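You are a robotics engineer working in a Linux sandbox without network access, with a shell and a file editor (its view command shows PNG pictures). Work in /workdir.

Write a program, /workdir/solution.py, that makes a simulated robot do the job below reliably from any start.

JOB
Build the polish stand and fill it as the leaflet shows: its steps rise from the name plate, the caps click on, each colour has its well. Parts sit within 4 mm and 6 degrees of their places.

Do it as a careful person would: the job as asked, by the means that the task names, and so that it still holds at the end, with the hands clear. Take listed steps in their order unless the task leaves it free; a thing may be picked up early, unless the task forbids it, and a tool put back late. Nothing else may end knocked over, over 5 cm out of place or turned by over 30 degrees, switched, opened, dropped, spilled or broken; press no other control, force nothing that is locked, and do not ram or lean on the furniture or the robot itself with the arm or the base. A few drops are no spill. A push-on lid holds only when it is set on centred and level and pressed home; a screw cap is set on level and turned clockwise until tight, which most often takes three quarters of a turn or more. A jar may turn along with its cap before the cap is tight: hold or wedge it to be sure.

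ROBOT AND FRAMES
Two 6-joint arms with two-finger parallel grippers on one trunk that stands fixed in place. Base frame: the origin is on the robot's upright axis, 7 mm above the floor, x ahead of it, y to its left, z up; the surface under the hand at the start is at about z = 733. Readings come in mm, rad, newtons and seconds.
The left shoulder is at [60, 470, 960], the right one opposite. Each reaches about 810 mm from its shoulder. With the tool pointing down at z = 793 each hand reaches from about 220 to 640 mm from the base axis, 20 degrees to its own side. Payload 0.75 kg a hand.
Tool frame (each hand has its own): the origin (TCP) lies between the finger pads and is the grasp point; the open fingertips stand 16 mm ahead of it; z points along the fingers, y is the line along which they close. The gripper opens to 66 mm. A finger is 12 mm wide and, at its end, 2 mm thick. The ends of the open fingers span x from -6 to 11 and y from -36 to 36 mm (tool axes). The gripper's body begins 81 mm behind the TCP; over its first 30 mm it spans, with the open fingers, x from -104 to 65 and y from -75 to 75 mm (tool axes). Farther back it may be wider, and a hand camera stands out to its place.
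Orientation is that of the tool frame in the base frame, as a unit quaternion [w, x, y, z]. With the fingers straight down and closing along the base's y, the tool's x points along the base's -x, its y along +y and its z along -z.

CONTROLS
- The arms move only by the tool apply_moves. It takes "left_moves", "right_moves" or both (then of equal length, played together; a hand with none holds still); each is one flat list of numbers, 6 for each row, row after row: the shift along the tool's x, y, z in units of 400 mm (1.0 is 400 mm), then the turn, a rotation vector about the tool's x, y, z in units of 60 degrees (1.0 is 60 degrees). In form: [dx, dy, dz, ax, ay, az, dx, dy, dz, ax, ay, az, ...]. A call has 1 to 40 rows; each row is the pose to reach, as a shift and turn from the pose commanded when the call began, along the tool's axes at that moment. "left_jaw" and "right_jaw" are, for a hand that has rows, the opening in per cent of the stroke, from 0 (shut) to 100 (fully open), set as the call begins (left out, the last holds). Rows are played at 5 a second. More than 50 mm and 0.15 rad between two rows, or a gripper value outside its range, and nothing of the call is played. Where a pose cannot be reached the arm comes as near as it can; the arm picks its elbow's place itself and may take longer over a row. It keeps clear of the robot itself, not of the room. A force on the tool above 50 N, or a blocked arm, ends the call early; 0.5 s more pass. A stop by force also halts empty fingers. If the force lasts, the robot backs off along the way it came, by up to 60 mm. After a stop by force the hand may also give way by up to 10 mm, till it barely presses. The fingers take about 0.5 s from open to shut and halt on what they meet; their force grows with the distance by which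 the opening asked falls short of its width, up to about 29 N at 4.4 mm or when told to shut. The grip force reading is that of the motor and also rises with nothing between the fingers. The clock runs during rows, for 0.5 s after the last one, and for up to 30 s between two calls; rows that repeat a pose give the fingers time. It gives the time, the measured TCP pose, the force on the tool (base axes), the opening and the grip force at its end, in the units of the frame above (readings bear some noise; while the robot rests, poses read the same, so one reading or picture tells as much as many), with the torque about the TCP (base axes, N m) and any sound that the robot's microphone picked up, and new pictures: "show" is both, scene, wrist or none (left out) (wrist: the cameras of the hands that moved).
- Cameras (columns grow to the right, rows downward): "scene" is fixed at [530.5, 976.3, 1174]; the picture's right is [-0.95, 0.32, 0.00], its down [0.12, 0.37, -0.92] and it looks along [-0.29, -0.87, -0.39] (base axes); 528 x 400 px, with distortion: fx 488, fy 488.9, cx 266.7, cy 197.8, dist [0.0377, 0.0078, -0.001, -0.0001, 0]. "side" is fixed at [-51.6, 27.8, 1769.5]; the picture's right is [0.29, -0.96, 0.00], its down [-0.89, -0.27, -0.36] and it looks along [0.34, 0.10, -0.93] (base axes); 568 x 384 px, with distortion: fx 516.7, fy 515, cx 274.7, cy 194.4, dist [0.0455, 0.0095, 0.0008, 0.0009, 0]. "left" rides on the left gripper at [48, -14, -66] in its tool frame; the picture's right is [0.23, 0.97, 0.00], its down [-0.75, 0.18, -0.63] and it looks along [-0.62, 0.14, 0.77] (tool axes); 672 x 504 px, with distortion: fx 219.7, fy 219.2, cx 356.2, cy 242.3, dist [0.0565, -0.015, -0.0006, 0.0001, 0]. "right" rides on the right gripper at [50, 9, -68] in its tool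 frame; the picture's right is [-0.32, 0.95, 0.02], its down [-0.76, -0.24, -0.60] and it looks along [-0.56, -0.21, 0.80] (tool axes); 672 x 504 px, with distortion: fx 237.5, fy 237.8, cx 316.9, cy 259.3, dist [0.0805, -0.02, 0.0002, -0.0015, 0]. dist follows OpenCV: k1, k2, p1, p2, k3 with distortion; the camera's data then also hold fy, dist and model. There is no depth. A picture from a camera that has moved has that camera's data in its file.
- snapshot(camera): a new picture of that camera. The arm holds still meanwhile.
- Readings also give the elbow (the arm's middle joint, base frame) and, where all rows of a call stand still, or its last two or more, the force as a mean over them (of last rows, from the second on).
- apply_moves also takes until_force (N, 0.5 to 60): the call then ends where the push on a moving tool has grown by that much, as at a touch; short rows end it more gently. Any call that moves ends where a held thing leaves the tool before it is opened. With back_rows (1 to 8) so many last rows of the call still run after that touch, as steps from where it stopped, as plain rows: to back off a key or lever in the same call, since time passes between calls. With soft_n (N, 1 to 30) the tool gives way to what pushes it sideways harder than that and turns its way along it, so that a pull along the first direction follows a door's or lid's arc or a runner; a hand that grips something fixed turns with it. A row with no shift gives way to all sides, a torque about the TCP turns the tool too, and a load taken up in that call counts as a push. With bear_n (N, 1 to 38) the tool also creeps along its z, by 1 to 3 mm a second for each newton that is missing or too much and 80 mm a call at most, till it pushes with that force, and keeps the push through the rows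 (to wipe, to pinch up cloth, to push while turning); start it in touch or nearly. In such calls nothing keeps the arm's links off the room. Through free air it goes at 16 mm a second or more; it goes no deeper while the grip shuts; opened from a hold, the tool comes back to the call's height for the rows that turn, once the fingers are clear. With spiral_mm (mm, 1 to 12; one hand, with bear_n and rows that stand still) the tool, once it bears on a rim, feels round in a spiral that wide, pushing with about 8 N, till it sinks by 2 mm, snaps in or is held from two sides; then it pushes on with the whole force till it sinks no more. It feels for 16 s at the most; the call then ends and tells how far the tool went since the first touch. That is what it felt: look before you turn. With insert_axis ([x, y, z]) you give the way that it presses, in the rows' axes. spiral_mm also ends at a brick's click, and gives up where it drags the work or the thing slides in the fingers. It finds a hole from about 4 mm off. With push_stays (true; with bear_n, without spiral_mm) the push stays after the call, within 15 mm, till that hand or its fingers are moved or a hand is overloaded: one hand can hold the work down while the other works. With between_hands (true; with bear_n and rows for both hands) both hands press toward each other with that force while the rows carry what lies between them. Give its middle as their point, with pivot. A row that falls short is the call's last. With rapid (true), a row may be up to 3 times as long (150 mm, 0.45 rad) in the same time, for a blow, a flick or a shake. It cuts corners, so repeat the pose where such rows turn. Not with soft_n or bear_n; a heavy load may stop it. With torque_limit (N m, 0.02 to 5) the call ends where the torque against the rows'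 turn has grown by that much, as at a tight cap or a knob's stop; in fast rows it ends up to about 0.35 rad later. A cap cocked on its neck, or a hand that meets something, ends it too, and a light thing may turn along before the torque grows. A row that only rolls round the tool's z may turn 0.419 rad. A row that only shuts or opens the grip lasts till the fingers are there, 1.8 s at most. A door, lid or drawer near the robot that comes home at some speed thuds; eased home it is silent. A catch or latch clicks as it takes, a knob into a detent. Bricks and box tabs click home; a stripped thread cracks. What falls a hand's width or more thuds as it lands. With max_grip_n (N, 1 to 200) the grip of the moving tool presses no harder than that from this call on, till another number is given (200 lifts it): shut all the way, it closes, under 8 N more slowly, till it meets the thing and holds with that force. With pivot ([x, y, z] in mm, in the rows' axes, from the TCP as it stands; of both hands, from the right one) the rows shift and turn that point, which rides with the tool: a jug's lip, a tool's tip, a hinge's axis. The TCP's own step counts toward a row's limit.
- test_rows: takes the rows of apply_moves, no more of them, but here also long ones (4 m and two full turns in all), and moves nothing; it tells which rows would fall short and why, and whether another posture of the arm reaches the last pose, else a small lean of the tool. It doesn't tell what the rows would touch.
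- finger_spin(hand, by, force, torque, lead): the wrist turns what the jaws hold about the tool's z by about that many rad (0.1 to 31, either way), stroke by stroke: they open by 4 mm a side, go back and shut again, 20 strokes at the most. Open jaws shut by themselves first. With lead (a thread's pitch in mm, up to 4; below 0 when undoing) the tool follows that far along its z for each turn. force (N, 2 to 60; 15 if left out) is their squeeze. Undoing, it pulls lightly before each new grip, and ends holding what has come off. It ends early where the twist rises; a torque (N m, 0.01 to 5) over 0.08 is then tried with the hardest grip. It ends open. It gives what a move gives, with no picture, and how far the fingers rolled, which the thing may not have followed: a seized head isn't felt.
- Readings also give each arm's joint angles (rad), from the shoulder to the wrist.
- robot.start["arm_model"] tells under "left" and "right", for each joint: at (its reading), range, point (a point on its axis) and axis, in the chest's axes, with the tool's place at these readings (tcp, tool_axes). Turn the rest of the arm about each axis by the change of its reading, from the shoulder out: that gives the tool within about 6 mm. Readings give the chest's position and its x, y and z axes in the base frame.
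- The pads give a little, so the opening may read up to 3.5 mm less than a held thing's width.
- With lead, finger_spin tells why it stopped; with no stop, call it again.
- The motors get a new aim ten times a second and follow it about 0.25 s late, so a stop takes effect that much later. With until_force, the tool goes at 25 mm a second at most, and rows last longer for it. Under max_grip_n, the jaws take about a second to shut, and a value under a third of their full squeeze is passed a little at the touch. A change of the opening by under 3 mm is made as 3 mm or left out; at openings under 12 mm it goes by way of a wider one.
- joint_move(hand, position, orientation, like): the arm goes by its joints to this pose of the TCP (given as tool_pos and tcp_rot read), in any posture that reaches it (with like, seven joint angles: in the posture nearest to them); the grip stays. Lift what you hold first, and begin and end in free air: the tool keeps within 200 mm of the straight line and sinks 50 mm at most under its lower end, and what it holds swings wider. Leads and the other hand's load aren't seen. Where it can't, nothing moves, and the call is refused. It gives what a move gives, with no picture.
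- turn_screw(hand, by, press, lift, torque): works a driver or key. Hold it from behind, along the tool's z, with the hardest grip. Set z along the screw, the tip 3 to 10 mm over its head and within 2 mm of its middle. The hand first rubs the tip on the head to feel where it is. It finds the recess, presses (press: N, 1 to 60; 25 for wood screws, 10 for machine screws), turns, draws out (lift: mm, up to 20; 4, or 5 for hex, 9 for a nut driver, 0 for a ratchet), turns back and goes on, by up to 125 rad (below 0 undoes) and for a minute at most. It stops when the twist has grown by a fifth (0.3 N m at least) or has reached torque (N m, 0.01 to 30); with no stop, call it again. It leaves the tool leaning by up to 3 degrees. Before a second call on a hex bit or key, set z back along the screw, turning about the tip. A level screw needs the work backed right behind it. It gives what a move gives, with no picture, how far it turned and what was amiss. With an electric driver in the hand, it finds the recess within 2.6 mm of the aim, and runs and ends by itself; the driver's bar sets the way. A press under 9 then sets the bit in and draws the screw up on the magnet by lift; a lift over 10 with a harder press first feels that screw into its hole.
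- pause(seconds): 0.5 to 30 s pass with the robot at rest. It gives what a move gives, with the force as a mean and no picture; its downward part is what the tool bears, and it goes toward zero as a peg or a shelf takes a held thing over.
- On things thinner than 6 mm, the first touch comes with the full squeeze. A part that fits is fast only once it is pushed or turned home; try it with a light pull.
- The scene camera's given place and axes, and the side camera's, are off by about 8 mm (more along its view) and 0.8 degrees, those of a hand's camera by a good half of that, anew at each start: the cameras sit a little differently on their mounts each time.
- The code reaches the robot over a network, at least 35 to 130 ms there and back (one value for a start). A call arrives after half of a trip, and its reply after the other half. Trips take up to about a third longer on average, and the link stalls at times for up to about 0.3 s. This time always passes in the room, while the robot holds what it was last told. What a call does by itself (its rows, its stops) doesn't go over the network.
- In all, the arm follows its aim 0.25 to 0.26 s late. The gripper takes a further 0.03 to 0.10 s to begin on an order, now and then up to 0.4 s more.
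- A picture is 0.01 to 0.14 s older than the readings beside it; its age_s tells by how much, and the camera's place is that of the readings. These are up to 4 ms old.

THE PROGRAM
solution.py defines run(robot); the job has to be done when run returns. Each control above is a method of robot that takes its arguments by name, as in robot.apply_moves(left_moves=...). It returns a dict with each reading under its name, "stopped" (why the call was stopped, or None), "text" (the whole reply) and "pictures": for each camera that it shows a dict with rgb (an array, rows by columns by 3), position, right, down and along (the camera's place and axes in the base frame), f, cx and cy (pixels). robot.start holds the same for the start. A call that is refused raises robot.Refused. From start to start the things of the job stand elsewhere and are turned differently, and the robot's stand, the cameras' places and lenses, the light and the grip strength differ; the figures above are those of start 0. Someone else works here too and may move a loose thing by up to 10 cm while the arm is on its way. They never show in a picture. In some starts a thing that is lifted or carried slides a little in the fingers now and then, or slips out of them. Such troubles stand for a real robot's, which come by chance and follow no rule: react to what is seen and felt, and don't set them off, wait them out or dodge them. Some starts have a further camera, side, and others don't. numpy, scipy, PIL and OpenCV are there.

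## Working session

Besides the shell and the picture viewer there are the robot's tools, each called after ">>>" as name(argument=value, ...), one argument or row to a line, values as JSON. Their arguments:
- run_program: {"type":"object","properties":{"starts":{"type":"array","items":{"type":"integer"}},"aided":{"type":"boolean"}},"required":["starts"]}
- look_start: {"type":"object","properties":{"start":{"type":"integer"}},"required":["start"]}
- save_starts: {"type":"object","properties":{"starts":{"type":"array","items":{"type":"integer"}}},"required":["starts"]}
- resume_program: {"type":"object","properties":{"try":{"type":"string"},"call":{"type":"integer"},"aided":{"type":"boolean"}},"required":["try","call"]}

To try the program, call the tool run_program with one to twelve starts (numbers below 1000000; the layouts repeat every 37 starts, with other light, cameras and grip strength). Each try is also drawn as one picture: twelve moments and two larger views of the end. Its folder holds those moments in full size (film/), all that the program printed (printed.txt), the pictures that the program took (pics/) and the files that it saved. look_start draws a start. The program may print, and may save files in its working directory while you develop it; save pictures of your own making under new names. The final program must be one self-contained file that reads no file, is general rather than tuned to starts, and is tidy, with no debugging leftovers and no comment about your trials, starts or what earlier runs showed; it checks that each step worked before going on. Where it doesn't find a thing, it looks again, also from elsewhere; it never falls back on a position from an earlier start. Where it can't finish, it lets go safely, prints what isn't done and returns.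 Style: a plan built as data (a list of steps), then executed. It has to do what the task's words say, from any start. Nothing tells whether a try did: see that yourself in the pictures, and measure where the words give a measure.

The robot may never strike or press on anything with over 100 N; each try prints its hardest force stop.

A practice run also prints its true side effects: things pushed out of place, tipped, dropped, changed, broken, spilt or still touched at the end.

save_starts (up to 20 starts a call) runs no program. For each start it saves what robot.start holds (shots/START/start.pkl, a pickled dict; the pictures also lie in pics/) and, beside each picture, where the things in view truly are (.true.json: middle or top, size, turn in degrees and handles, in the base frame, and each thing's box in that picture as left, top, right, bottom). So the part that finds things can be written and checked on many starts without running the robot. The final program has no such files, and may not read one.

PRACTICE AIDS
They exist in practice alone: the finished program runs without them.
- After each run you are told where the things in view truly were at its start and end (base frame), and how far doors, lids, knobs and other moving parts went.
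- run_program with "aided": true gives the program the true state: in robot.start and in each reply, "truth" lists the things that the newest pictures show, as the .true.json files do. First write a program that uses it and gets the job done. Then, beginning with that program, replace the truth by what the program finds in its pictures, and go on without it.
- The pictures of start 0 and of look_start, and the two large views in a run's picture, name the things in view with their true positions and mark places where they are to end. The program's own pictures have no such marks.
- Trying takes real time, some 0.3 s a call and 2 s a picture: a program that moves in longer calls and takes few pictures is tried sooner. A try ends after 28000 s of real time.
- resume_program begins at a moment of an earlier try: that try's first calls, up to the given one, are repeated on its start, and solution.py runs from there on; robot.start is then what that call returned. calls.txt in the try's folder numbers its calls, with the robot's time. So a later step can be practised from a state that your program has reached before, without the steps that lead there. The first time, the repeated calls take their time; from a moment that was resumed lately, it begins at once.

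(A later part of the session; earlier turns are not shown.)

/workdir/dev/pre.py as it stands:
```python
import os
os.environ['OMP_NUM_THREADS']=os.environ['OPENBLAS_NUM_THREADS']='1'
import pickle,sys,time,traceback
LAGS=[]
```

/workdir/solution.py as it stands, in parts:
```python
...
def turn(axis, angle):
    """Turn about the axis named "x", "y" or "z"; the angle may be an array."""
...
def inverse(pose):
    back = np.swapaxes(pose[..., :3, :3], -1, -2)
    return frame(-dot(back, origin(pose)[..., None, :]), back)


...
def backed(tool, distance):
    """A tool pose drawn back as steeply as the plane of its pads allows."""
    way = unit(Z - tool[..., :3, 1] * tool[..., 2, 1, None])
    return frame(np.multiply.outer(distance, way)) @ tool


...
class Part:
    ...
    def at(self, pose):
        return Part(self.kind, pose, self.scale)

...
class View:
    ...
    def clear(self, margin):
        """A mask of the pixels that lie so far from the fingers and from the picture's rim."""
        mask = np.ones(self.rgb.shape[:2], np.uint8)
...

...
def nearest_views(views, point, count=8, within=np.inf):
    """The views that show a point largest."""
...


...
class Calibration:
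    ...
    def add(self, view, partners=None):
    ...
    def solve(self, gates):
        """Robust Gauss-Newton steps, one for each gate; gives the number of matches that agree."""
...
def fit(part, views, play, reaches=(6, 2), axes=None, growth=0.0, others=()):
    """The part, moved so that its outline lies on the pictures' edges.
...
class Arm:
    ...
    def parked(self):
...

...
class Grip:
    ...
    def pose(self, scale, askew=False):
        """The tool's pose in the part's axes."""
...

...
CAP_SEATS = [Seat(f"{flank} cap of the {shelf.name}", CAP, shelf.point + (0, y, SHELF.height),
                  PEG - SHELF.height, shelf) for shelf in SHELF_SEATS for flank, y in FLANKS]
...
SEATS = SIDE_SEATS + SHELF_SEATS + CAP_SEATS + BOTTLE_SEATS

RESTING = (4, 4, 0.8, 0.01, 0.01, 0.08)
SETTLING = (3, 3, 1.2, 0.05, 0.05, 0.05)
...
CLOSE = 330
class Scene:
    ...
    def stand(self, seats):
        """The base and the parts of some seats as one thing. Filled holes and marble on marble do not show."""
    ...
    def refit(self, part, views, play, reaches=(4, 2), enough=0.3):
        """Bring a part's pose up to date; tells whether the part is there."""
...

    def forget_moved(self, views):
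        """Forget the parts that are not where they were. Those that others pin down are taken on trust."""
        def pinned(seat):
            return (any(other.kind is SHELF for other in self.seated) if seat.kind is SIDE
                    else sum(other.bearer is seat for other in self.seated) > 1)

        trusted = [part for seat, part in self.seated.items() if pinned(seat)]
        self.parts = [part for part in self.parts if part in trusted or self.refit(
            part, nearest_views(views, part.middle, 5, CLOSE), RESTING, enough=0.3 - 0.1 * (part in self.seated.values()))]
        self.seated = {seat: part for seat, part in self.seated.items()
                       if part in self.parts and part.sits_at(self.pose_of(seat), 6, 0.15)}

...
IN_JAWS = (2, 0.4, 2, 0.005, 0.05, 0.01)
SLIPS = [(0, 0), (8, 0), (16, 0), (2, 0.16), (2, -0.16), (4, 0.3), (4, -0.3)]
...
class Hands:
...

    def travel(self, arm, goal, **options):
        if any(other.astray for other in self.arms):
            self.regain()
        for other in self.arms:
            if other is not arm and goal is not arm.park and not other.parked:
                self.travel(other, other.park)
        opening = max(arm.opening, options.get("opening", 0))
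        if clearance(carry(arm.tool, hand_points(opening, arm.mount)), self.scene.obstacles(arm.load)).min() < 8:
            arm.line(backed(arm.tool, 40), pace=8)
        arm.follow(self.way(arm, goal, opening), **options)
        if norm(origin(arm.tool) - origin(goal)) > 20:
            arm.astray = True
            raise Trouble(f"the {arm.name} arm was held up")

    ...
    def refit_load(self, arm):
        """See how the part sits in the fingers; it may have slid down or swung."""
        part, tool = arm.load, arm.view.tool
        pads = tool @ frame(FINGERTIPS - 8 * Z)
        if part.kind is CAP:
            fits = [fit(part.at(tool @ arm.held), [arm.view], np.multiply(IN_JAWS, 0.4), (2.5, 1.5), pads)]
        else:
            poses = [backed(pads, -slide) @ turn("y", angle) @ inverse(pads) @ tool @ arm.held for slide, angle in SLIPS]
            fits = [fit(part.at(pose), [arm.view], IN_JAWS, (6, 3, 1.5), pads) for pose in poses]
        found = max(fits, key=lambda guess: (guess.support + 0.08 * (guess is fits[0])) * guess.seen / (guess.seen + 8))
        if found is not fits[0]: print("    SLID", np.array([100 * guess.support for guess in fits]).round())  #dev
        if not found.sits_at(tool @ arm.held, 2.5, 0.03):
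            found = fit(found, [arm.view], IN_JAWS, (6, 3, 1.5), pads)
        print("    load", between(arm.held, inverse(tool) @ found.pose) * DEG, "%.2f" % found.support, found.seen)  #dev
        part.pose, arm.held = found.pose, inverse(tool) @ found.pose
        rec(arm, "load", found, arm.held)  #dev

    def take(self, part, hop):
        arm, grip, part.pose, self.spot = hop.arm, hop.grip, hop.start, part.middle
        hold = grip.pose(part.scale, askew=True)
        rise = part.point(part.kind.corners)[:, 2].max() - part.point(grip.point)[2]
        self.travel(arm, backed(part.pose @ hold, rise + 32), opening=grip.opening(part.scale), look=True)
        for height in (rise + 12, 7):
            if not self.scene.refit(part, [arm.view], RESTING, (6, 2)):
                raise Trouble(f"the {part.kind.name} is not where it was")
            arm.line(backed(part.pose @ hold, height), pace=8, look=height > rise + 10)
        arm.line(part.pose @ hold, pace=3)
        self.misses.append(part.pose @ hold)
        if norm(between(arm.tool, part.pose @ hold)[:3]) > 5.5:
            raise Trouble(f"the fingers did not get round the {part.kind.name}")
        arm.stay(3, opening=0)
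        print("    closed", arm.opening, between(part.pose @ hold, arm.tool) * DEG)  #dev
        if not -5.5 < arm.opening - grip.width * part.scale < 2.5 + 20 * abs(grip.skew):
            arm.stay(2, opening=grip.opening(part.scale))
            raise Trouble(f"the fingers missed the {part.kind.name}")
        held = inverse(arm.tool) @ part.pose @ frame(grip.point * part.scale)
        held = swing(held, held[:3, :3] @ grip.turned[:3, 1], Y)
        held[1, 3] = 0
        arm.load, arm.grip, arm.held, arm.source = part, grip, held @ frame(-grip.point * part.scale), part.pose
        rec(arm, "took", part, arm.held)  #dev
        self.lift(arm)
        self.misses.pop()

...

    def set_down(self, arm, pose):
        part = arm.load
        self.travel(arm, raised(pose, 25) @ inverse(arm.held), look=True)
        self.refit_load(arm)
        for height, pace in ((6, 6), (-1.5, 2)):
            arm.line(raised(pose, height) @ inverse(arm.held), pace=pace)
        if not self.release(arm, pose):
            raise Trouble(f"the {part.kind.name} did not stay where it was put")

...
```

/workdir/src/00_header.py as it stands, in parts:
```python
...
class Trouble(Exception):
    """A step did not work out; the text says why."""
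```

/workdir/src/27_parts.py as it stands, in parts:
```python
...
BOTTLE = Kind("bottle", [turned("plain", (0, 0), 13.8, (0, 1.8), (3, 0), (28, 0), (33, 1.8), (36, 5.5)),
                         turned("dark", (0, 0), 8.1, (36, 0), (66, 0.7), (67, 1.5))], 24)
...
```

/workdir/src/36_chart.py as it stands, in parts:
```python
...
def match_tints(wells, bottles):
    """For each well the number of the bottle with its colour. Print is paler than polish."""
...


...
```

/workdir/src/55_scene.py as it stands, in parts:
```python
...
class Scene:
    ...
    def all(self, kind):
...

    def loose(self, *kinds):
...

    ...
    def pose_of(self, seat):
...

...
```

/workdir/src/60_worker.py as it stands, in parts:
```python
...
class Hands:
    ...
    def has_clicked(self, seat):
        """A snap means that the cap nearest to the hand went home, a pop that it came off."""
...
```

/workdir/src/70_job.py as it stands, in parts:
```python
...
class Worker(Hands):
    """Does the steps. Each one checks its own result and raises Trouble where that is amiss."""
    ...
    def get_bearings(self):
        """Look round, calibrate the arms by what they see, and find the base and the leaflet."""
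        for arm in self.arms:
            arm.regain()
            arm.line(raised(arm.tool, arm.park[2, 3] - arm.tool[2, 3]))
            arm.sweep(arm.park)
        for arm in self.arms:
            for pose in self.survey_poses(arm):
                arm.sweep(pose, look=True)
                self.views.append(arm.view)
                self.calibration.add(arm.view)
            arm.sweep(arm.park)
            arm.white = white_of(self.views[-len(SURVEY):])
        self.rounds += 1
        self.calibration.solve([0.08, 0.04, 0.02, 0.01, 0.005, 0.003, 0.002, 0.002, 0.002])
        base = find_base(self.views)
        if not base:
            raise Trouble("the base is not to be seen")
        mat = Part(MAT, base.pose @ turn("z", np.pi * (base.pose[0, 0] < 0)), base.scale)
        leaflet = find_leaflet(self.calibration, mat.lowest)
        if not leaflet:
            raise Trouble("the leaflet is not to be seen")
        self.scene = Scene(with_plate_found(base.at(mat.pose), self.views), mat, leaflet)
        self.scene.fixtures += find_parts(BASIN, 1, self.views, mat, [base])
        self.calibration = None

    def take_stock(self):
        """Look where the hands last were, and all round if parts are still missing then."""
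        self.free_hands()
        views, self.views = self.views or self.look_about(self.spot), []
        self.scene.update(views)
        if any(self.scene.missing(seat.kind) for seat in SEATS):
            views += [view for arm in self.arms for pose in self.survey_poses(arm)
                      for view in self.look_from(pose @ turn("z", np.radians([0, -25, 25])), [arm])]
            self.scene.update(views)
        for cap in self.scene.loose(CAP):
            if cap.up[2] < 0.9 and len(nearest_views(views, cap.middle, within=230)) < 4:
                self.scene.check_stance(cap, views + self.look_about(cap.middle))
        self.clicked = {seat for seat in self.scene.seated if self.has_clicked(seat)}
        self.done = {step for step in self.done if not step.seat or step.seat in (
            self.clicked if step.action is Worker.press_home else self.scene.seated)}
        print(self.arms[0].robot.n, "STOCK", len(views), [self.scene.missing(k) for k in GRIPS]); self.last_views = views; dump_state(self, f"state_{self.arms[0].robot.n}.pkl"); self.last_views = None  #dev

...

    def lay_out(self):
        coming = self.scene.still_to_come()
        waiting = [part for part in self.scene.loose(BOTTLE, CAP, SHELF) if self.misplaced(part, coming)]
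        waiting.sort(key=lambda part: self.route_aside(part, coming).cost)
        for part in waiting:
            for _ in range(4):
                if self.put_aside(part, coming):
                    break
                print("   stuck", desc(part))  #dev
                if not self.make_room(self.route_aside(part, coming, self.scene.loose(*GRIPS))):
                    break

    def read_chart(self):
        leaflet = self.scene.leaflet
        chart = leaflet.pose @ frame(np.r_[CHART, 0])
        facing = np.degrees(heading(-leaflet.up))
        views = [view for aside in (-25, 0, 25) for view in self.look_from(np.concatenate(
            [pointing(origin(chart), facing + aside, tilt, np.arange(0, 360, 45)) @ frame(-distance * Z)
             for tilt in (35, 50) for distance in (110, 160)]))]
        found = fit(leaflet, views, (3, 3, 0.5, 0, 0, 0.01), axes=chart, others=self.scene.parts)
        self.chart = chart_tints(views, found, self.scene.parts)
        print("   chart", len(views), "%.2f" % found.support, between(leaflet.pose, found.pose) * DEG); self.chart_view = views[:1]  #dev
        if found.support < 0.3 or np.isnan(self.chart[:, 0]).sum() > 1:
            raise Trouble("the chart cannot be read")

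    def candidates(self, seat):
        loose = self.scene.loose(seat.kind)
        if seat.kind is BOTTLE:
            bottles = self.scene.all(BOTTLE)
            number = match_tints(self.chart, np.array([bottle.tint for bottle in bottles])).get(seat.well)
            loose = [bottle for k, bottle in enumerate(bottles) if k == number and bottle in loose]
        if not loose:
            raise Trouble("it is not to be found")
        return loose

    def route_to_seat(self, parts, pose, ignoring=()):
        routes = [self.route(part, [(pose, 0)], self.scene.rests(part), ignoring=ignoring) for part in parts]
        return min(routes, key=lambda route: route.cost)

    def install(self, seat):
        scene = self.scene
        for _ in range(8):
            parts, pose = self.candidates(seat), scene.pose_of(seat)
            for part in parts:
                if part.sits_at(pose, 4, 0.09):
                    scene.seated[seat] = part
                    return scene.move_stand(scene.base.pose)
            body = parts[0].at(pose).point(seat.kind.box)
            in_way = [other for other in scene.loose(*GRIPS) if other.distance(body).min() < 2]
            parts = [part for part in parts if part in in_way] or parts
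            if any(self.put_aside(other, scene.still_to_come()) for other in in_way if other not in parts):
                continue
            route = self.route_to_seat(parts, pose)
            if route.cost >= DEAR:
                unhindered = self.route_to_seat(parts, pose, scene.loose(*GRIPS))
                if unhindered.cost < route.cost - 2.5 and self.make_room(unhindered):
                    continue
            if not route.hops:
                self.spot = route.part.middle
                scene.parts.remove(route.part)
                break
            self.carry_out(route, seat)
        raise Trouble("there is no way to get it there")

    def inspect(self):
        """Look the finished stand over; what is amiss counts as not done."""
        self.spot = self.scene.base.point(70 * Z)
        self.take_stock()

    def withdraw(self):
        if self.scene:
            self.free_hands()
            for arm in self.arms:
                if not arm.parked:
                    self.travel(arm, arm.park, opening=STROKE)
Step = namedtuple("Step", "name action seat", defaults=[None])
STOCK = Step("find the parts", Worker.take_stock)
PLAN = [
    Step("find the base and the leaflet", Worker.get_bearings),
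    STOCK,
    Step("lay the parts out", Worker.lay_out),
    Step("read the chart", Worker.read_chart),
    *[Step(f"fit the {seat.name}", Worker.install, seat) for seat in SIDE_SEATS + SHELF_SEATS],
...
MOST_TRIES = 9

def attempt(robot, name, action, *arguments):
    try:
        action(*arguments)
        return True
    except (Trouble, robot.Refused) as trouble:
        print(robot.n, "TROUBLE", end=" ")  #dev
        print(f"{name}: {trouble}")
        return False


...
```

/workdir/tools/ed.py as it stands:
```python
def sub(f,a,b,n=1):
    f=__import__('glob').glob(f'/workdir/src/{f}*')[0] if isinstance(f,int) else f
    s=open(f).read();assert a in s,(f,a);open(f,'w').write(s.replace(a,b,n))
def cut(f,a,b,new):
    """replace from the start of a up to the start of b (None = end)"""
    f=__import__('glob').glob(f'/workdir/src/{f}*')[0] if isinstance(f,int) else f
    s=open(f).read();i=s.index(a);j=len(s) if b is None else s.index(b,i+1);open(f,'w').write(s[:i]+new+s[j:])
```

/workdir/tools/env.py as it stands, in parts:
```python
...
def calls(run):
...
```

```bash
cd /workdir && ./py - <<'E'
from ed import *
sub(70,'''        self.clicked = {seat for seat in self.scene.seated if self.has_clicked(seat)}
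''','''        self.scene.seated = {seat: part for seat, part in self.scene.seated.items() if part in self.suited(seat)}
        self.clicked = {seat for seat in self.scene.seated if self.has_clicked(seat)}
''')
cut(70,'    def candidates(self, seat):','    def route_to_seat','''    def suited(self, seat):
        """The known parts that a seat may take: for a well, only the bottle of its colour."""
        parts = self.scene.all(seat.kind)
        if seat.kind is not BOTTLE or not parts:
            return parts
        number = match_tints(self.chart, np.array([bottle.tint for bottle in parts])).get(seat.well)
        return [] if number is None else [parts[number]]

''')
sub(70,'''            parts, pose = self.candidates(seat), scene.pose_of(seat)
''','''            parts, pose = [part for part in self.suited(seat) if part in scene.loose(seat.kind)], scene.pose_of(seat)
            if not parts:
                raise Trouble("it is not to be found")
''')
from env import *
C=calls('023_start33')
for t in C[-6][2]['truth'][:4]:print(t)
E
grep -n -A16 "def suited" src/70_job.py; cat src/10_geometry.py; sed -n 1,24p src/25_shapes.py; cat src/27_parts.py
```

```text
{'name': 'stepped side', 'centre': [461.0, 79.0, 819.0], 'size': [8.0, 138.0, 112.0], 'yaw': -88.0, 'tilt': 0, 'foot_top_z': [763.0, 876.0]}
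{'name': 'stepped side', 'centre': [466.0, -80.0, 819.0], 'size': [8.0, 138.0, 112.0], 'yaw': -88.0, 'tilt': 0, 'foot_top_z': [763.0, 876.0]}
{'name': 'bamboo shelf', 'centre': [417.0, -2.0, 801.0], 'size': [190.0, 44.0, 14.0], 'yaw': -88.0, 'tilt': 0, 'foot_top_z': [794.0, 808.0]}
{'name': 'gel polish bottle', 'centre': [415.0, 42.0, 833.0], 'size': [29.0, 29.0, 70.0], 'yaw': 159.0, 'tilt': 0, 'foot_top_z': [798.0, 868.0]}
133:    def suited(self, seat):
134-        """The known parts that a seat may take: for a well, only the bottle of its colour."""
135-        parts = self.scene.all(seat.kind)
136-        if seat.kind is not BOTTLE or not parts:
137-            return parts
138-        number = match_tints(self.chart, np.array([bottle.tint for bottle in parts])).get(seat.well)
139-        return [] if number is None else [parts[number]]
140-
141-    def route_to_seat(self, parts, pose, ignoring=()):
142-        routes = [self.route(part, [(pose, 0)], self.scene.rests(part), ignoring=ignoring) for part in parts]
143-        return min(routes, key=lambda route: route.cost)
144-
145-    def install(self, seat):
146-        scene = self.scene
147-        for _ in range(8):
148-            parts, pose = [part for part in self.suited(seat) if part in scene.loose(seat.kind)], scene.pose_of(seat)
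149-            if not parts:
# ---------------------------------------------------------------- poses (4 x 4, mm)

X, Y, Z = np.eye(3)


def unit(v):
    return v / np.maximum(norm(v, axis=-1, keepdims=True), 1e-9)


def dot(a, b):
    return np.einsum("...i,...i->...", a, b)


def frame(position=(0, 0, 0), rotation=np.eye(3)):
    position, rotation = np.asarray(position, float), np.asarray(rotation, float)
    pose = np.zeros(np.broadcast_shapes(position.shape[:-1], rotation.shape[:-2]) + (4, 4))
    pose[..., :3, :3], pose[..., :3, 3], pose[..., 3, 3] = rotation, position, 1
    return pose


def turn(axis, angle):
    """Turn about the axis named "x", "y" or "z"; the angle may be an array."""
    i, j = {"x": (1, 2), "y": (2, 0), "z": (0, 1)}[axis]
    pose = np.zeros(np.shape(angle) + (4, 4)) + np.eye(4)
    pose[..., i, i] = pose[..., j, j] = np.cos(angle)
    pose[..., j, i], pose[..., i, j] = np.sin(angle), -np.sin(angle)
    return pose


def origin(pose):
    return pose[..., :3, 3]


def inverse(pose):
    back = np.swapaxes(pose[..., :3, :3], -1, -2)
    return frame(-dot(back, origin(pose)[..., None, :]), back)


def carry(pose, points):
    """Points (n, 3) given in a pose's own axes, in the axes that the pose is given in."""
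    points = np.asarray(points, float)
    if points.ndim == 1:
        return pose[..., :3, :3] @ points + origin(pose)
    return points @ np.swapaxes(pose[..., :3, :3], -1, -2) + origin(pose)[..., None, :]


def nudge(pose, step):
    """Shift by step[:3] and turn about the pose's own origin by the rotation vector step[3:]."""
    step = np.asarray(step, float)
    spin = Rotation.from_rotvec(step[..., 3:]).as_matrix()
    return frame(origin(pose) + step[..., :3], spin @ pose[..., :3, :3])


def between(first, second):
    """The step that nudges the first pose into the second."""
    spin = second[..., :3, :3] @ np.swapaxes(first[..., :3, :3], -1, -2)
    return np.concatenate([origin(second) - origin(first), Rotation.from_matrix(spin).as_rotvec()], -1)


def raised(pose, height):
    return frame(np.multiply.outer(height, Z)) @ pose


def backed(tool, distance):
    """A tool pose drawn back as steeply as the plane of its pads allows."""
    way = unit(Z - tool[..., :3, 1] * tool[..., 2, 1, None])
    return frame(np.multiply.outer(distance, way)) @ tool


def heading(vector):
    return np.arctan2(vector[..., 1], vector[..., 0])


def angle_between(a, b):
    return np.arctan2(norm(np.cross(a, b), axis=-1), dot(a, b))


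def swing(pose, source, target):
    """The pose after the least turn about its origin that takes one direction into another."""
    axis = np.cross(source, target)
    if norm(axis) < 1e-6:
        axis = np.cross(source, [0.6, 0.64, 0.48])
    return nudge(pose, np.r_[0, 0, 0, unit(axis) * angle_between(source, target)])


def grid(*axes):
    return np.stack(np.meshgrid(*axes, indexing="ij"), -1).astype(float)


def combinations(*axes):
    return grid(*axes).reshape(-1, len(axes))


def circle(radius, count=16):
    return radius * turn("z", np.arange(count) * 2 * np.pi / count)[:, :3, 0]


def straight(first, second, count=12):
    return nudge(first, np.outer(np.linspace(0, 1, count), between(first, second)))


def pointing(position, yaw=0, tilt=0, spin=0):
    """A tool pose: fingers down, then tipped toward the yaw and spun about themselves (degrees)."""
    return (frame(position) @ turn("z", np.radians(yaw)) @ turn("y", np.pi - np.radians(tilt))
            @ turn("z", np.radians(spin)))


def upright_axes(x):
    """Axes with this x, a level y and a z that points upward."""
    x, y = unit(x), unit(np.cross(Z, x))
    return np.array([x, y, np.cross(x, y)]).T
# ---------------------------------------------------------------- shapes

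def prism_distance(points, half, radius):
    """Signed distance from an upright box with rounded corners, or from a cylinder."""
    x, y = abs(points[..., 0]) - (half[0] - radius), abs(points[..., 1]) - (half[1] - radius)
    flat = np.hypot(np.maximum(x, 0), np.maximum(y, 0)) + np.minimum(np.maximum(x, y), 0) - radius
    tall = abs(points[..., 2]) - half[2]
    return np.hypot(np.maximum(flat, 0), np.maximum(tall, 0)) + np.minimum(np.maximum(flat, tall), 0)


def box_points(xs, ys, zs, spacing):
    """Points on the faces of a box."""
    ticks = [np.linspace(a, b, int(np.ceil(abs(b - a) / spacing)) + 1) for a, b in (xs, ys, zs)]
    points = combinations(*ticks)
    return points[((points == points[0]) | (points == points[-1])).any(1)]


def finger_points():
    """A finger's surface; y counts outward from its pad."""
    #         z, pad from and to x, back from and to x, thickness
    cuts = np.array([(-72, -19, 19, -19, 19, 27), (-45, -19, 19, -28, 28, 27),
                     (-28, -15, 17, -21, 22, 21), (16, -2, 10, -2, 10, 2)], float)
    points = []
    for z in (16, 12, 8, 3, -2, -8, -14, -21, -28, -36, -45, -54, -63, -72):
# ---------------------------------------------------------------- the parts, at their nominal size

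class Piece:
    """A convex prism with rounded corners; its profile lists (height, inset) from the bottom up.

    With one level only it is a mark on another piece. `look` tells how it stands out in a picture.
    """

    def __init__(self, look, place, half, radius, profile):
        self.look, self.radius, self.solid = look, radius, len(profile) > 1
        bottom, top = profile[0][0], profile[-1][0]
        self.middle, self.half = np.r_[place, (bottom + top) / 2], np.r_[half, (top - bottom) / 2]
        count = 32 if radius else 4
        way = turn("z", (np.arange(count) + 0.5) * 2 * np.pi / count)[:, :2, 0]
        core = place + np.sign(way) * (self.half[:2] - radius)
        self.corners = np.concatenate([np.c_[core + way * (radius - inset), np.full(count, z)]
                                       for z, inset in profile])

    def distance(self, points):
        return prism_distance(points - self.middle, self.half, self.radius)

    def shifted(self, step):
        piece = copy(self)
        piece.middle, piece.corners = self.middle + step, self.corners + step
        return piece


def slab(look, place, half, *heights, radius=0):
    return Piece(look, place, half, radius, [(z, 0) for z in heights])


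def turned(look, place, radius, *profile):
    return Piece(look, place, (radius, radius), radius, profile)


class Kind:
    """A rigid shape. Its origin is the middle of its underside."""

    def __init__(self, name, pieces, ways_round=1, hollows=()):
        self.name, self.pieces, self.hollows, self.round = name, pieces, hollows, ways_round > 2
        self.spins = turn("z", np.arange(ways_round) * 2 * np.pi / ways_round)
        self.solids = [piece for piece in pieces if piece.solid]
        self.corners = np.concatenate([piece.corners for piece in pieces])
        self.height = self.corners[:, 2].max()
        self.extent = norm(self.corners - Z * self.height / 2, axis=1).max()

    @cached_property
    def box(self):
        return box_points(*zip(self.corners.min(0), self.corners.max(0)), 15)


def basin_kind(place, half):
    return Kind("basin", [slab(None, place, half + 4, -20, 86, radius=30), slab("plain", place, half, 86, radius=30)])


STEP, TREADS, TAB, PEG = 44.0, (30.0, 58.5, 87.0), 12.0, 21.0
SPAN, WELL_PITCH, WELL_FLOOR = 76.5, 42.0, 4.0

BASE = Kind("base", [slab(None, (0, 0), (71.8, 94.4), 0, 15, radius=8),
                     slab("light", (0, 0), (71.8, 94.4), 15, radius=8)]
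            + [slab("dark", (0, y), (43.5, 4.3), 15) for y in (-SPAN, SPAN)])
MAT = Kind("mat", [slab(None, (-28.5, 0), (131.5, 325), -10, 0)])
TABLE = Kind("table", [slab(None, (0, 0), (900, 1200), -300, -10)])
TRUNK = Kind("trunk", [slab(None, (0, 0), (180, 590), 775, 837), slab(None, (-60, 0), (100, 590), 837, 1500)]
             + [turned(None, (60, y), 120, (837, 0), (1100, 0)) for y in (-470, 470)])
ZONE = Kind("room for the hand", [turned(None, (0, 0), 130, (0, 0), (2, 0))])
RACK = Kind("rack", [slab(None, (0, 160), (52, 35), 0, 12)])
BASIN = basin_kind(np.zeros(2), np.array([167.0, 130.0]))
SIDE = Kind("side", [slab(None, (0, 0), (44, 4), 0, TAB)]
            + [slab("plain", ((k - 1) * STEP, 0), (STEP / 2, 4), TAB, z) for k, z in enumerate(TREADS)]
            + [turned("copper", ((k - 1) * STEP, 0), 3.1, (z, 0), (z + PEG - 3, 0), (z + PEG, 1.5))
               for k, z in enumerate(TREADS)])
SHELF = Kind("shelf", [slab("bamboo", (0, 0), (21, 91), 0, 13, radius=3)]
             + [turned("dark", (0, y), 3.8, (13, 0)) for y in (-SPAN, SPAN)]
             + [turned("dark", (0, k * WELL_PITCH), 14.5, (13, 0)) for k in (-1, 0, 1)], 2,
             [turned(None, (0, k * WELL_PITCH), 14.5, (WELL_FLOOR, 0), (50, 0)) for k in (-1, 0, 1)])
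CAP = Kind("cap", [turned("plain", (0, 0), 7.6, (0, 0), (9, 0.5), (12.4, 1.6))], 24)
BOTTLE = Kind("bottle", [turned("plain", (0, 0), 13.8, (0, 1.8), (3, 0), (28, 0), (33, 1.8), (36, 5.5)),
                         turned("dark", (0, 0), 8.1, (36, 0), (66, 0.7), (67, 1.5))], 24)

CHART = np.array([135.0, -105.0])
RINGS = [CHART + (20.2 * column, 21.2 * row) for row in (1, 0, -1) for column in (-1, 0, 1)]
LEAFLET = Kind("leaflet", [slab(None, (0, 0), (211, 153), -25, 0), slab("dark", CHART, (45.7, 34.8), 0, radius=4)]
               + [turned("dark", ring, 3.3, (0, 0)) for ring in RINGS])


class Part:
    """A thing of some kind, at some pose and of some scale."""

    def __init__(self, kind, pose, scale=1.0):
        self.kind, self.pose, self.scale = kind, pose, scale
        self.support, self.seen, self.backing = 0.0, 0, np.zeros(len(kind.pieces))
        self.tint = np.full(3, np.nan)

    def at(self, pose):
        return Part(self.kind, pose, self.scale)

    def point(self, local):
        return carry(self.pose, np.multiply(local, self.scale))

    def local(self, points):
        return (points - origin(self.pose)) @ self.pose[:3, :3] / self.scale

    @property
    def middle(self):
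        return self.point(Z * self.kind.height / 2)

    @property
    def up(self):
        return self.pose[:3, 2]

    @property
    def lowest(self):
        return self.point(self.kind.corners)[:, 2].min()

    def levelled(self):
        """The pose; a round part that does not stand is taken with its y axis level."""
        if not self.kind.round or abs(self.up[2]) > 0.95:
            return self.pose
        return self.pose @ turn("z", heading(self.pose[2]))

    def sits_at(self, pose, shift, angle):
        turned_by = (angle_between(self.up, pose[:3, 2]) if self.kind.round else
                     norm(between(pose @ self.kind.spins, self.pose)[:, 3:], axis=1).min())
        return norm(self.middle - self.at(pose).middle) < shift and turned_by < angle

    def distance(self, points, hollows=()):
        local = self.local(points)
        solid = np.min([piece.distance(local) for piece in self.kind.solids], 0)
        return self.scale * np.max([solid] + [-piece.distance(local) for piece in hollows], 0)
```

```bash
cd /workdir && cat src/30_views.py src/32_fit.py; cat tools/build.py
```

```text
# ---------------------------------------------------------------- pictures and self-calibration

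# Expected size of an arm's unknown errors: six joint offsets, six joint gains and the shift
# and turn of its camera on the bracket.
ERROR_SIZE = np.r_[np.radians([0.7, 0.7, 0.7, 3, 1.2, 1.5]), [0.003] + [0.006] * 4 + [0.001],
                   [4.0] * 3, [0.007] * 3]
MID_POSTURE = np.array([0, 0.5, 1.2, 0, 1.4, 0])
VIEW_SLACK = np.array([0.35] * 3 + [0.0009] * 3)
LENS_LIMIT = 3.0
SIFT_SHIFT = 0.25
LOOKS = ("anything", "copper", "bamboo", "dark", "edge")


class View:
    """A hand camera's picture, with the readings that went with it."""

    def __init__(self, arm, picture):
        self.arm, self.angles, self.opening = arm, arm.angles, arm.opening
        self.rgb = np.ascontiguousarray(picture["rgb"], np.uint8)
        axes = np.array([picture["right"], picture["down"], picture["along"]]).T
        self.read = frame(picture["position"], Rotation.from_matrix(axes).as_matrix())
        self.read_tool = arm.read
        self.focal = np.array([picture["f"], picture.get("fy", picture["f"])])
        self.centre = np.array([picture["cx"], picture["cy"]])
        self.lens = np.array(picture.get("dist", np.zeros(5)), float)
        self.extra = np.zeros(6)
        self.locate()

    def locate(self):
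        """Work out the true poses of camera and tool from the arm's present calibration."""
        correction = self.arm.correction(self.angles)
        self.tool = correction @ self.read_tool
        self.mounted = correction @ self.read @ nudge(np.eye(4), self.arm.errors[12:])
        self.pose = nudge(self.mounted, self.extra)
        self.eye = origin(self.pose)

    def project(self, points):
        """Pixels of points; those behind or far beside the camera land outside the picture."""
        local = (points - self.eye) @ self.pose[:3, :3]
        depth = np.maximum(local[..., 2], 1e-3)
        x, y = local[..., 0] / depth, local[..., 1] / depth
        shrink = np.minimum(1, 6 / np.maximum(np.hypot(x, y), 1))
        x, y = x * shrink, y * shrink
        r = np.minimum(x * x + y * y, LENS_LIMIT)
        k1, k2, p1, p2, k3 = self.lens
        radial = 1 + r * (k1 + r * (k2 + r * k3))
        bent = np.stack([x * radial + 2 * p1 * x * y + p2 * (r + 2 * x * x),
                         y * radial + p1 * (r + 2 * y * y) + 2 * p2 * x * y], -1)
        return bent * self.focal + self.centre

    def bearings(self, pixels):
        """Unit directions of pixels in the camera's axes."""
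        flat = ((np.asarray(pixels, float) - self.centre) / self.focal).reshape(-1, 1, 2)
        flat = cv2.undistortPointsIter(flat, np.eye(3), self.lens, None, None, (3, 20, 1e-6))[:, 0]
        return unit(np.c_[flat, np.ones(len(flat))])

    def rays(self, pixels):
        return self.bearings(pixels) @ self.pose[:3, :3].T

    def clear(self, margin):
        """A mask of the pixels that lie so far from the fingers and from the picture's rim."""
        mask = np.ones(self.rgb.shape[:2], np.uint8)
        for finger in fingers(self.opening):
            corners = self.project(carry(self.tool, finger)).astype(np.int32)
            cv2.fillConvexPoly(mask, cv2.convexHull(corners), 0)
        return cv2.erode(mask, np.ones((2 * margin + 1,) * 2), borderValue=0)

    @cached_property
    def classes(self):
        """For each pixel, one bit for each of the LOOKS."""
        colours = cv2.GaussianBlur(self.rgb.astype(np.float32), (0, 0), 0.7) / self.arm.white
        red, yellow = np.moveaxis(-np.diff(np.log(colours + 8)), 2, 0)
        bright = np.maximum(np.maximum(colours[..., 0], colours[..., 1]), colours[..., 2])
        copper = (red > 0.1) & (red < 0.55) & (yellow > -0.03) & (yellow < red + 0.03) & (bright > 70)
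        bamboo = (red > 0) & (yellow > 0.15) & (yellow > red - 0.03)
        dark = (bright < 85) & (abs(red) < 0.17) & (abs(yellow) < 0.17)
        edge = cv2.morphologyEx(np.log(bright + 10), cv2.MORPH_GRADIENT, np.ones((5, 5))) > 0.12
        return (self.clear(4) * (1 + 2 * copper + 4 * bamboo + 8 * dark + 16 * edge)).astype(np.uint8)

    def mask(self, look):
        return self.classes >> LOOKS.index(look) & 1

    def shows(self, look, pixels):
        """1 where pixels have the look, -1 where they have not and 0 where nothing is to be seen."""
        pixels = np.clip(pixels + 0.5, 0, np.array(self.classes.shape[::-1]) - 1).astype(int)
        bits = self.classes[pixels[..., 1], pixels[..., 0]].astype(np.int8)
        return 2 * (bits >> LOOKS.index(look) & 1) - (bits & 1)

    def colours(self, points):
        """White-balanced colours at points (rows, columns, 3); NaN where they are out of sight."""
        pixels = self.project(points).astype(np.float32)
        colours = cv2.remap(self.rgb, pixels, None, cv2.INTER_LINEAR) / self.arm.white
        colours[self.shows("anything", pixels) == 0] = np.nan
        return colours

    def find_features(self):
        sift = cv2.SIFT_create(contrastThreshold=0.015)
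        keys, codes = sift.detectAndCompute(cv2.cvtColor(self.rgb, cv2.COLOR_RGB2GRAY), self.clear(12))
        if len(keys) < 10:
            return False
        best = np.argsort([-key.response for key in keys])[:900]
        self.spots = self.bearings([np.subtract(keys[k].pt, SIFT_SHIFT) for k in best])
        self.codes = codes[best].astype(np.uint8)
        return True


def white_of(views):
    """A camera's colour cast; most of what it sees is white or grey."""
    pixels = np.concatenate([view.rgb[::6, ::6].reshape(-1, 3) for view in views])
    logs = np.log(pixels[(pixels.max(1) < 225) & (pixels.min(1) > 30)] + 1.0)
    return np.exp(np.median(logs - logs.mean(1, keepdims=True), 0)).astype(np.float32)


def nearest_views(views, point, count=8, within=np.inf):
    """The views that show a point largest."""
    showing = [view for view in views
               if norm(view.eye - point) < within and view.shows("anything", view.project(point)) > 0]
    return sorted(showing, key=lambda view: norm(view.eye - point) / view.focal[0])[:count]


def root_codes(view):
    codes = view.codes.astype(np.float32)
    return np.sqrt(codes / np.maximum(codes.sum(1, keepdims=True), 1))


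class Calibration:
    """Finds the arms' errors from features that several of their pictures share."""

    def __init__(self, arms):
        self.arms, self.views = arms, []
        self.pairs, self.spots = np.zeros((0, 2), int), np.zeros((0, 2, 3))

    def add(self, view, partners=None):
        if not view.find_features():
            return
        codes, rows = root_codes(view), np.arange(len(view.spots))
        for index in range(len(self.views)) if partners is None else partners:
            other = self.views[index]
            likeness = codes @ root_codes(other).T
            mate = likeness.argmax(1)
            best = likeness[rows, mate]
            mutual = likeness.max(0)[mate] == best
            likeness[rows, mate] = 0
            doubt = (1 - best) / np.maximum(1 - likeness.max(1), 1e-6)
            good = np.flatnonzero(mutual & (doubt < 0.55))
            if len(good) >= 8:
                good = good[np.linspace(0, len(good) - 1, min(len(good), 50)).astype(int)]
                self.pairs = np.r_[self.pairs, [[len(self.views), index]] * len(good)]
                self.spots = np.r_[self.spots, np.stack([view.spots[good], other.spots[mate[good]]], 1)]
        self.views.append(view)

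    def rays(self):
        """Start and direction of the first and of the second ray of each match."""
        poses = np.array([view.pose for view in self.views])[self.pairs]
        ways = dot(poses[..., :3, :3], self.spots[..., None, :])
        return origin(poses[:, 0]), ways[:, 0], origin(poses[:, 1]), ways[:, 1]

    def misses(self):
        """By what angle the two rays of each match miss, and how that changes with both poses."""
        first, a, second, b = self.rays()
        span = second - first
        turn_a, turn_b = np.cross(a, np.cross(b, span)), np.cross(b, np.cross(span, a))
        size = np.sqrt(dot(turn_a, turn_a) + dot(turn_b, turn_b)) + 5
        normal = np.cross(a, b)
        shift = normal - unit(span) * dot(normal, unit(span))[:, None]
        return dot(span, normal) / size, np.c_[-shift, turn_a, shift, turn_b] / size[:, None]

    def sensitivity(self):
        """How every view's pose changes with the arms' errors."""
        table = np.zeros((len(self.views), 6, len(self.arms), len(ERROR_SIZE)))
        for block, view in zip(table, self.views):
            joints = view.arm.linkage.rates(view.arm.true_angles(view.angles), view.eye)
            block[:, self.arms.index(view.arm)] = np.c_[
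                joints, joints * (view.angles - MID_POSTURE), np.kron(np.eye(2), view.pose[:3, :3])]
        return table.reshape(6 * len(self.views), -1)

    def solve(self, gates):
        """Robust Gauss-Newton steps, one for each gate; gives the number of matches that agree."""
        count = len(self.views)
        columns = (self.pairs[:, :, None] * 6 + np.arange(6)).ravel()
        prior = np.r_[np.tile(ERROR_SIZE, len(self.arms)), np.tile(VIEW_SLACK, count)] ** -2
        for gate in gates:
            miss, slope = self.misses()
            weight = 1 / (1 + (miss / gate) ** 2) / max(gate, 0.002)
            rows = csr_matrix(((slope * weight[:, None]).ravel(), columns, np.arange(len(miss) + 1) * 12),
                              (len(miss), 6 * count))
            curve, pull = (rows.T @ rows).toarray(), rows.T @ (miss * weight)
            link = self.sensitivity()
            mixed = link.T @ curve
            now = np.concatenate([arm.errors for arm in self.arms] + [view.extra for view in self.views])
            now = now - np.linalg.solve(np.block([[mixed @ link, mixed], [mixed.T, curve]]) + np.diag(prior),
                                        np.r_[link.T @ pull, pull] + prior * now)
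            for arm, errors in zip(self.arms, now[:-6 * count].reshape(len(self.arms), -1)):
                arm.errors = errors
            for view, extra in zip(self.views, now[-6 * count:].reshape(-1, 6)):
                view.extra = extra
                view.locate()
        return int(np.sum(abs(self.misses()[0]) < 0.002))
# ---------------------------------------------------------------- fitting a part to pictures

SIGHT = np.r_[1.5, 3.5, np.arange(7, 170, 6)]
ACROSS = np.arange(-15, 16)


def hidden(points, eye, others, margin=-0.3):
    """Which points other parts hide from the eye."""
    rays = points[:, None] + unit(eye - points)[:, None] * SIGHT[:, None]
    covered = np.zeros(len(points), bool)
    for other in others:
        near = np.flatnonzero(norm(rays[:, ::3] - other.middle, axis=2).min(1) < other.kind.extent + 12)
        if len(near):
            covered[near] |= other.distance(rays[near]).min(1) < margin
    return covered


def outline(part, view, others=()):
    """Visible points of a part's outline (in its own axes), their outward way in the picture
    and the piece that each belongs to."""
    points, tangents, owners = [], [], []
    for number, piece in enumerate(part.kind.pieces):
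        if piece.look is None:
            continue
        pixels = view.project(part.point(piece.corners)).astype(np.float32)
        order = cv2.convexHull(pixels, returnPoints=False)[:, 0]
        order = np.r_[order, order[0]]
        length = np.r_[0, np.cumsum(norm(np.diff(pixels[order], axis=0), axis=1))]
        if cv2.contourArea(pixels[order]) <= 0.9 * length[-1]:
            continue
        count = int(np.clip(length[-1] / 4, 10, 70))
        marks = np.interp((np.arange(count) + 0.5) / count * length[-1], length, np.arange(len(order)))
        start, end = piece.corners[order[marks.astype(int)]], piece.corners[order[marks.astype(int) + 1]]
        points.extend(start + (end - start) * (marks % 1)[:, None])
        tangents.extend(unit(end - start))
        owners.extend([number] * count)
    points, tangents, owners = np.reshape(points, (-1, 3)), np.reshape(tangents, (-1, 3)), np.array(owners, int)
    pixels = view.project(part.point(points))
    keep = np.flatnonzero(view.shows("anything", pixels) > 0)
    rays = points[keep, None] + unit(part.local(view.eye) - points[keep])[:, None] * SIGHT[:, None]
    looks = np.array([piece.look for piece in part.kind.pieces])[owners[keep]]
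    covered = hidden(part.point(points[keep]), view.eye, others)
    for number, piece in enumerate(part.kind.pieces):
        if piece.solid:
            seam = (looks == piece.look) & (piece.distance(points[keep]) < 0.5)
            covered |= (owners[keep] != number) & (seam | (piece.distance(rays).min(1) < -0.1))
    keep = keep[~covered]
    along = unit(view.project(part.point(points[keep] + 0.2 * tangents[keep])) - pixels[keep])
    return points[keep], along[:, ::-1] * [1, -1], owners[keep]


def edges_across(view, pixels, outward, stride, looks):
    """Places (pixels outward) and strengths (0 to 1) of the edges that cross short lines."""
    line = pixels[:, None] + (outward * stride[:, None])[:, None] * ACROSS[:, None]
    aside = (outward[:, ::-1] * [1, -1])[:, None]
    colours = sum(cv2.remap(view.rgb, (line + k * aside).astype(np.float32), None, cv2.INTER_LINEAR)
                  .astype(np.float32) for k in (-0.8, 0, 0.8)) / 3
    change = (2 * (colours[:, 1:-3] - colours[:, 3:-1]) + colours[:, :-4] - colours[:, 4:]) / 3
    size = norm(change, axis=2)
    before, peak, after = size[:, :-2], size[:, 1:-1], size[:, 2:]
    lighter = change[:, 1:-1].sum(2) > 0
    warmth = np.log((colours[..., 0] + 8) / (colours[..., 2] + 8))
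    warmer = warmth[:, :-6] - warmth[:, 6:] > 0.015
    looks = looks[:, None]
    fitting = np.select([looks == "dark", looks == "light", looks == "plain"], [~lighter, lighter, True], warmer)
    fitting &= (peak >= before) & (peak > after) & (view.shows("anything", line[:, 3:-3]) > 0)
    fine = np.clip((after - before) / np.maximum(2 * (2 * peak - before - after), 1e-6), -0.5, 0.5)
    return (ACROSS[3:-3] + fine) * stride[:, None], fitting * peak ** 2 / (peak ** 2 + 20 ** 2), 1 - 2.0 * lighter


def gather_edges(part, views, axes, reach, others):
    """For each outline point: the edges near it, the pixels to a mm there, its piece, and how
    it moves when the part shifts, turns (both in the given axes) and grows."""
    found = []
    looks = np.array([piece.look for piece in part.kind.pieces])
    for view in views:
        local, outward, owners = outline(part, view, others)
        if len(local):
            points = part.point(local)
            pixels = view.project(points)
            slope = np.stack([dot(view.project(points + 0.1 * axis) - pixels, outward) / 0.1
                              for axis in axes[:3, :3].T], 1)
            grow = dot(slope, (points - origin(part.pose)) @ axes[:3, :3])
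            zoom = norm(slope, axis=1)
            found.append(edges_across(view, pixels, outward, np.maximum(0.55, reach * zoom / 12), looks[owners])
                         + (zoom, owners, np.c_[slope, np.cross(carry(inverse(axes), points), slope), grow]))
    return [np.concatenate(column) for column in zip(*found)]


def fit(part, views, play, reaches=(6, 2), axes=None, growth=0.0, others=()):
    """The part, moved so that its outline lies on the pictures' edges.

    `play` is how far it is likely to be off along and about the axes. The result's `support`
    is the share of its visible outline that has an edge, and `seen` is how much was visible.
    """
    axes = frame(part.middle) if axes is None else axes
    spread = np.r_[play, growth, 0.3]
    result, total = part.at(part.pose), np.zeros(8)
    for reach in reaches:
        found = gather_edges(result, views, axes, reach, others)
        if not found:
            return part.at(part.pose)
        place, strength, glare, zoom, owners, moves = found
        start = total[:7].copy()
        for blur in np.geomspace(reach / 2, max(reach / 10, 0.3), 8):
            miss = place - (moves @ ((total[:7] - start) * spread[:7]))[:, None] - glare * total[7] * spread[7]
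            width = np.maximum(blur * zoom, 0.6)
            belief = strength * np.exp(-0.5 * (miss / width[:, None]) ** 2)
            belief *= strength / (belief.sum(1, keepdims=True) + 0.1)
            weight = belief.sum(1) + 1e-9
            rows = np.c_[moves, dot(belief, glare) / weight] * spread
            weighted = rows.T * weight / (0.6 + width ** 2)
            total += np.linalg.solve(weighted @ rows + np.eye(8), weighted @ (dot(belief, miss) / weight) - total)
        step = (total[:7] - start) * spread[:7]
        result.pose = axes @ nudge(np.eye(4), step[:6]) @ inverse(axes) @ result.pose
        result.scale *= 1 + step[6]
    backing = (strength * (abs(miss) < np.maximum(0.6 * zoom, 0.9)[:, None])).max(1)
    result.support, result.seen = backing.mean(), len(backing)
    result.backing = np.array([backing[owners == k].sum() / max(np.sum(owners == k), 8)
                               for k in range(len(part.kind.pieces))])
    return result
import sys,glob,re,os
os.chdir('/workdir')
def source(final=False):
    parts=[open(f).read().strip('\n') for f in sorted(glob.glob('src/*.py'))]
    text='\n\n\n'.join(parts)+'\n'
    if final:text=''.join(l for l in text.splitlines(True) if not l.rstrip().endswith('#dev'))
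    return text
if __name__=='__main__':
    if sys.argv[1:]==['final']:text=source(True)
    else:text=open('dev/pre.py').read()+source()+''.join('\n\n'+open(f).read() for f in sys.argv[1:])+'\n\n'+open('dev/common.py').read()+open('dev/post.py').read()
    compile(text,'solution.py','exec');open('solution.py','w').write(text);print(len(text.splitlines()),'lines')
```

```bash
cd /workdir && ./py - <<'E'
from ed import *
sub(30,'''    def add(self, view, partners=None):
''','''    def add(self, view):
        """Match a view's features with those of the earlier views."""
''')
sub(30,'''        for index in range(len(self.views)) if partners is None else partners:
            other = self.views[index]
''','''        for index, other in enumerate(self.views):
''')
sub(30,'''        self.extra = np.zeros(6)
''','''        self.extra, self.spots, self.codes = np.zeros(6), None, None
''')
sub(70,'''        self.calibration.solve([0.08, 0.04, 0.02, 0.01, 0.005, 0.003, 0.002, 0.002, 0.002])
''','''        if self.calibration.solve([0.08, 0.04, 0.02, 0.01, 0.005, 0.003, 0.002, 0.002, 0.002]) < 200:
            raise Trouble("the pictures have too little in common")
        print("   matches", self.calibration.solve([]))  #dev
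''')
sub(70,'''        self.take_stock()

    def withdraw(self):
''','''        self.take_stock()
        if len(self.scene.seated) < len(SEATS) or len(self.clicked) < len(CAP_SEATS):
            raise Trouble("not all is in its place")

    def withdraw(self):
        """Put down what is held and bring both hands clear."""
''')
sub(70,'''    def lay_out(self):
''','''    def lay_out(self):
        """Stand fallen bottles up and clear the room that the stand will need."""
''')
sub(70,'''    def read_chart(self):
''','''    def read_chart(self):
        """Read each well's colour off the leaflet's view from above."""
''')
sub(70,'''    def install(self, seat):
''','''    def install(self, seat):
        """Bring a part into a seat, carry by carry, till it is seen to sit there."""
''')
s=open('src/70_job.py').read()
s=s[:s.index('def attempt(')]+'''def attempt(robot, worker, step):
    """Tells whether a step worked. It also fails where its pictures leave too little to compute with."""
    arguments = [step.seat] if step.seat else []
    try:
        step.action(worker, *arguments)
        return True
    except (Trouble, robot.Refused, ValueError, LookupError, cv2.error) as trouble:
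        print(robot.n, "TROUBLE", "" if isinstance(trouble, (Trouble, robot.Refused)) else "CRASH " + __import__("traceback").format_exc(), end=" ")  #dev
        print(f"{step.name}: {trouble}")
        return False


def run(robot):
    """Always do the plan's first step that is not done; after a failure, see first how things stand."""
    worker, tries = Worker(robot), Counter()
    robot.worker = worker  #dev
    while steps := [step for step in PLAN if step not in worker.done]:
        step = steps[0]
        tries[step] += 1
        if tries[step] > MOST_TRIES:
            break
        print(robot.n, "STEP", step.name, "cpu %.0f" % time.process_time())  #dev
        if attempt(robot, worker, step):
            worker.done.add(step)
            tries.pop(STOCK, None)
        else:
            worker.done.discard(STOCK)
    if not any(attempt(robot, worker, WITHDRAW) for _ in range(MOST_TRIES)):
        steps.append(WITHDRAW)
    for step in steps:
        print("not done:", step.name)
'''
open('src/70_job.py','w').write(s)
sub(70,'''STOCK = Step("find the parts", Worker.take_stock)
''','''STOCK = Step("find the parts", Worker.take_stock)
WITHDRAW = Step("take the hands away", Worker.withdraw)
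''')
sub(55,'''        trusted = [part for seat, part in self.seated.items() if pinned(seat)]
        self.parts = [part for part in self.parts if part in trusted or self.refit(
            part, nearest_views(views, part.middle, 5, CLOSE), RESTING, enough=0.3 - 0.1 * (part in self.seated.values()))]
''','''        def still_there(part):
            enough = 0.2 if part in self.seated.values() else 0.3
            return self.refit(part, nearest_views(views, part.middle, 5, CLOSE), RESTING, enough=enough)

        trusted = [part for seat, part in self.seated.items() if pinned(seat)]
        self.parts = [part for part in self.parts if part in trusted or still_there(part)]
''')
sub(55,'''RESTING = (4''','''# How far a part is likely to be off: mm along x, y and z, then rad about them.
RESTING = (4''')
sub(60,'''            poses = [backed(pads, -slide) @ turn("y", angle) @ inverse(pads) @ tool @ arm.held for slide, angle in SLIPS]
            fits = [fit(part.at(pose), [arm.view], IN_JAWS, (6, 3, 1.5), pads) for pose in poses]
''','''            slips = [backed(pads, -slide) @ turn("y", angle) @ inverse(pads) for slide, angle in SLIPS]
            fits = [fit(part.at(slip @ tool @ arm.held), [arm.view], IN_JAWS, (6, 3, 1.5), pads) for slip in slips]
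''')
sub(60,'''    def travel(self, arm, goal, **options):
''','''    def travel(self, arm, goal, **options):
        """Bring a hand to a pose through free air, with the other arm parked."""
''')
sub(60,'''    def take(self, part, hop):
''','''    def take(self, part, hop):
        """Come down on a part, aiming anew from each picture; grip it and lift it."""
''')
sub(60,'''    def set_down(self, arm, pose):
''','''    def set_down(self, arm, pose):
        """Put the held part down in a resting pose."""
''')
E
python tools/build.py final && python - <<'E'
import ast,re,collections
s=open('/workdir/solution.py').read();t=ast.parse(s)
print('long',[(i+1,len(l)) for i,l in enumerate(s.splitlines()) if len(l)>120])
words=collections.Counter(re.findall(r'[A-Za-z_]\w*',s))
loads=collections.Counter()
for n in ast.walk(t):
    if isinstance(n,ast.Name) and isinstance(n.ctx,ast.Load):loads[n.id]+=1
    if isinstance(n,ast.Attribute) and isinstance(n.ctx,ast.Load):loads[n.attr]+=1
for n in ast.walk(t):
    names=[]
    if isinstance(n,(ast.FunctionDef,ast.ClassDef)):names=[n.name]
    elif isinstance(n,ast.Name) and isinstance(n.ctx,ast.Store):names=[n.id]
    elif isinstance(n,ast.Attribute) and isinstance(n.ctx,ast.Store):names=[n.attr]
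    elif isinstance(n,ast.alias):names=[n.asname or n.name]
    for k in names:
        if not loads[k] and k not in('_','__init__','run'):print('unused',k,n.lineno)
    if isinstance(n,ast.FunctionDef):
        L={x.id for x in ast.walk(n) if isinstance(x,ast.Name) and isinstance(x.ctx,ast.Load)}
        S={x.id for x in ast.walk(n) if isinstance(x,ast.Name) and isinstance(x.ctx,ast.Store)}|{a.arg for a in n.args.args}
        if S-L-{'_','self'}:print('local',n.name,S-L)
print([l.strip() for l in s.splitlines() if 'print(' in l or 'open(' in l or 'truth' in l])
print([l.strip() for l in s.splitlines() if '#' in l and '-----' not in l])
E
python tools/build.py
```

```text
2081 lines
long []
['print(f"{step.name}: {trouble}")', 'print("not done:", step.name)']
['#         z, pad from and to x, back from and to x, thickness', "# Expected size of an arm's unknown errors: six joint offsets, six joint gains and the shift", '# and turn of its camera on the bracket.', '# One carry: the part is gripped in the pose `start` and let go in the pose `end`.', '# How far a part is likely to be off: mm along x, y and z, then rad about them.', '# Where the left hand looks round from (x, y, z, yaw, tilt, spin); the right one mirrors it.']
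2164 lines
```

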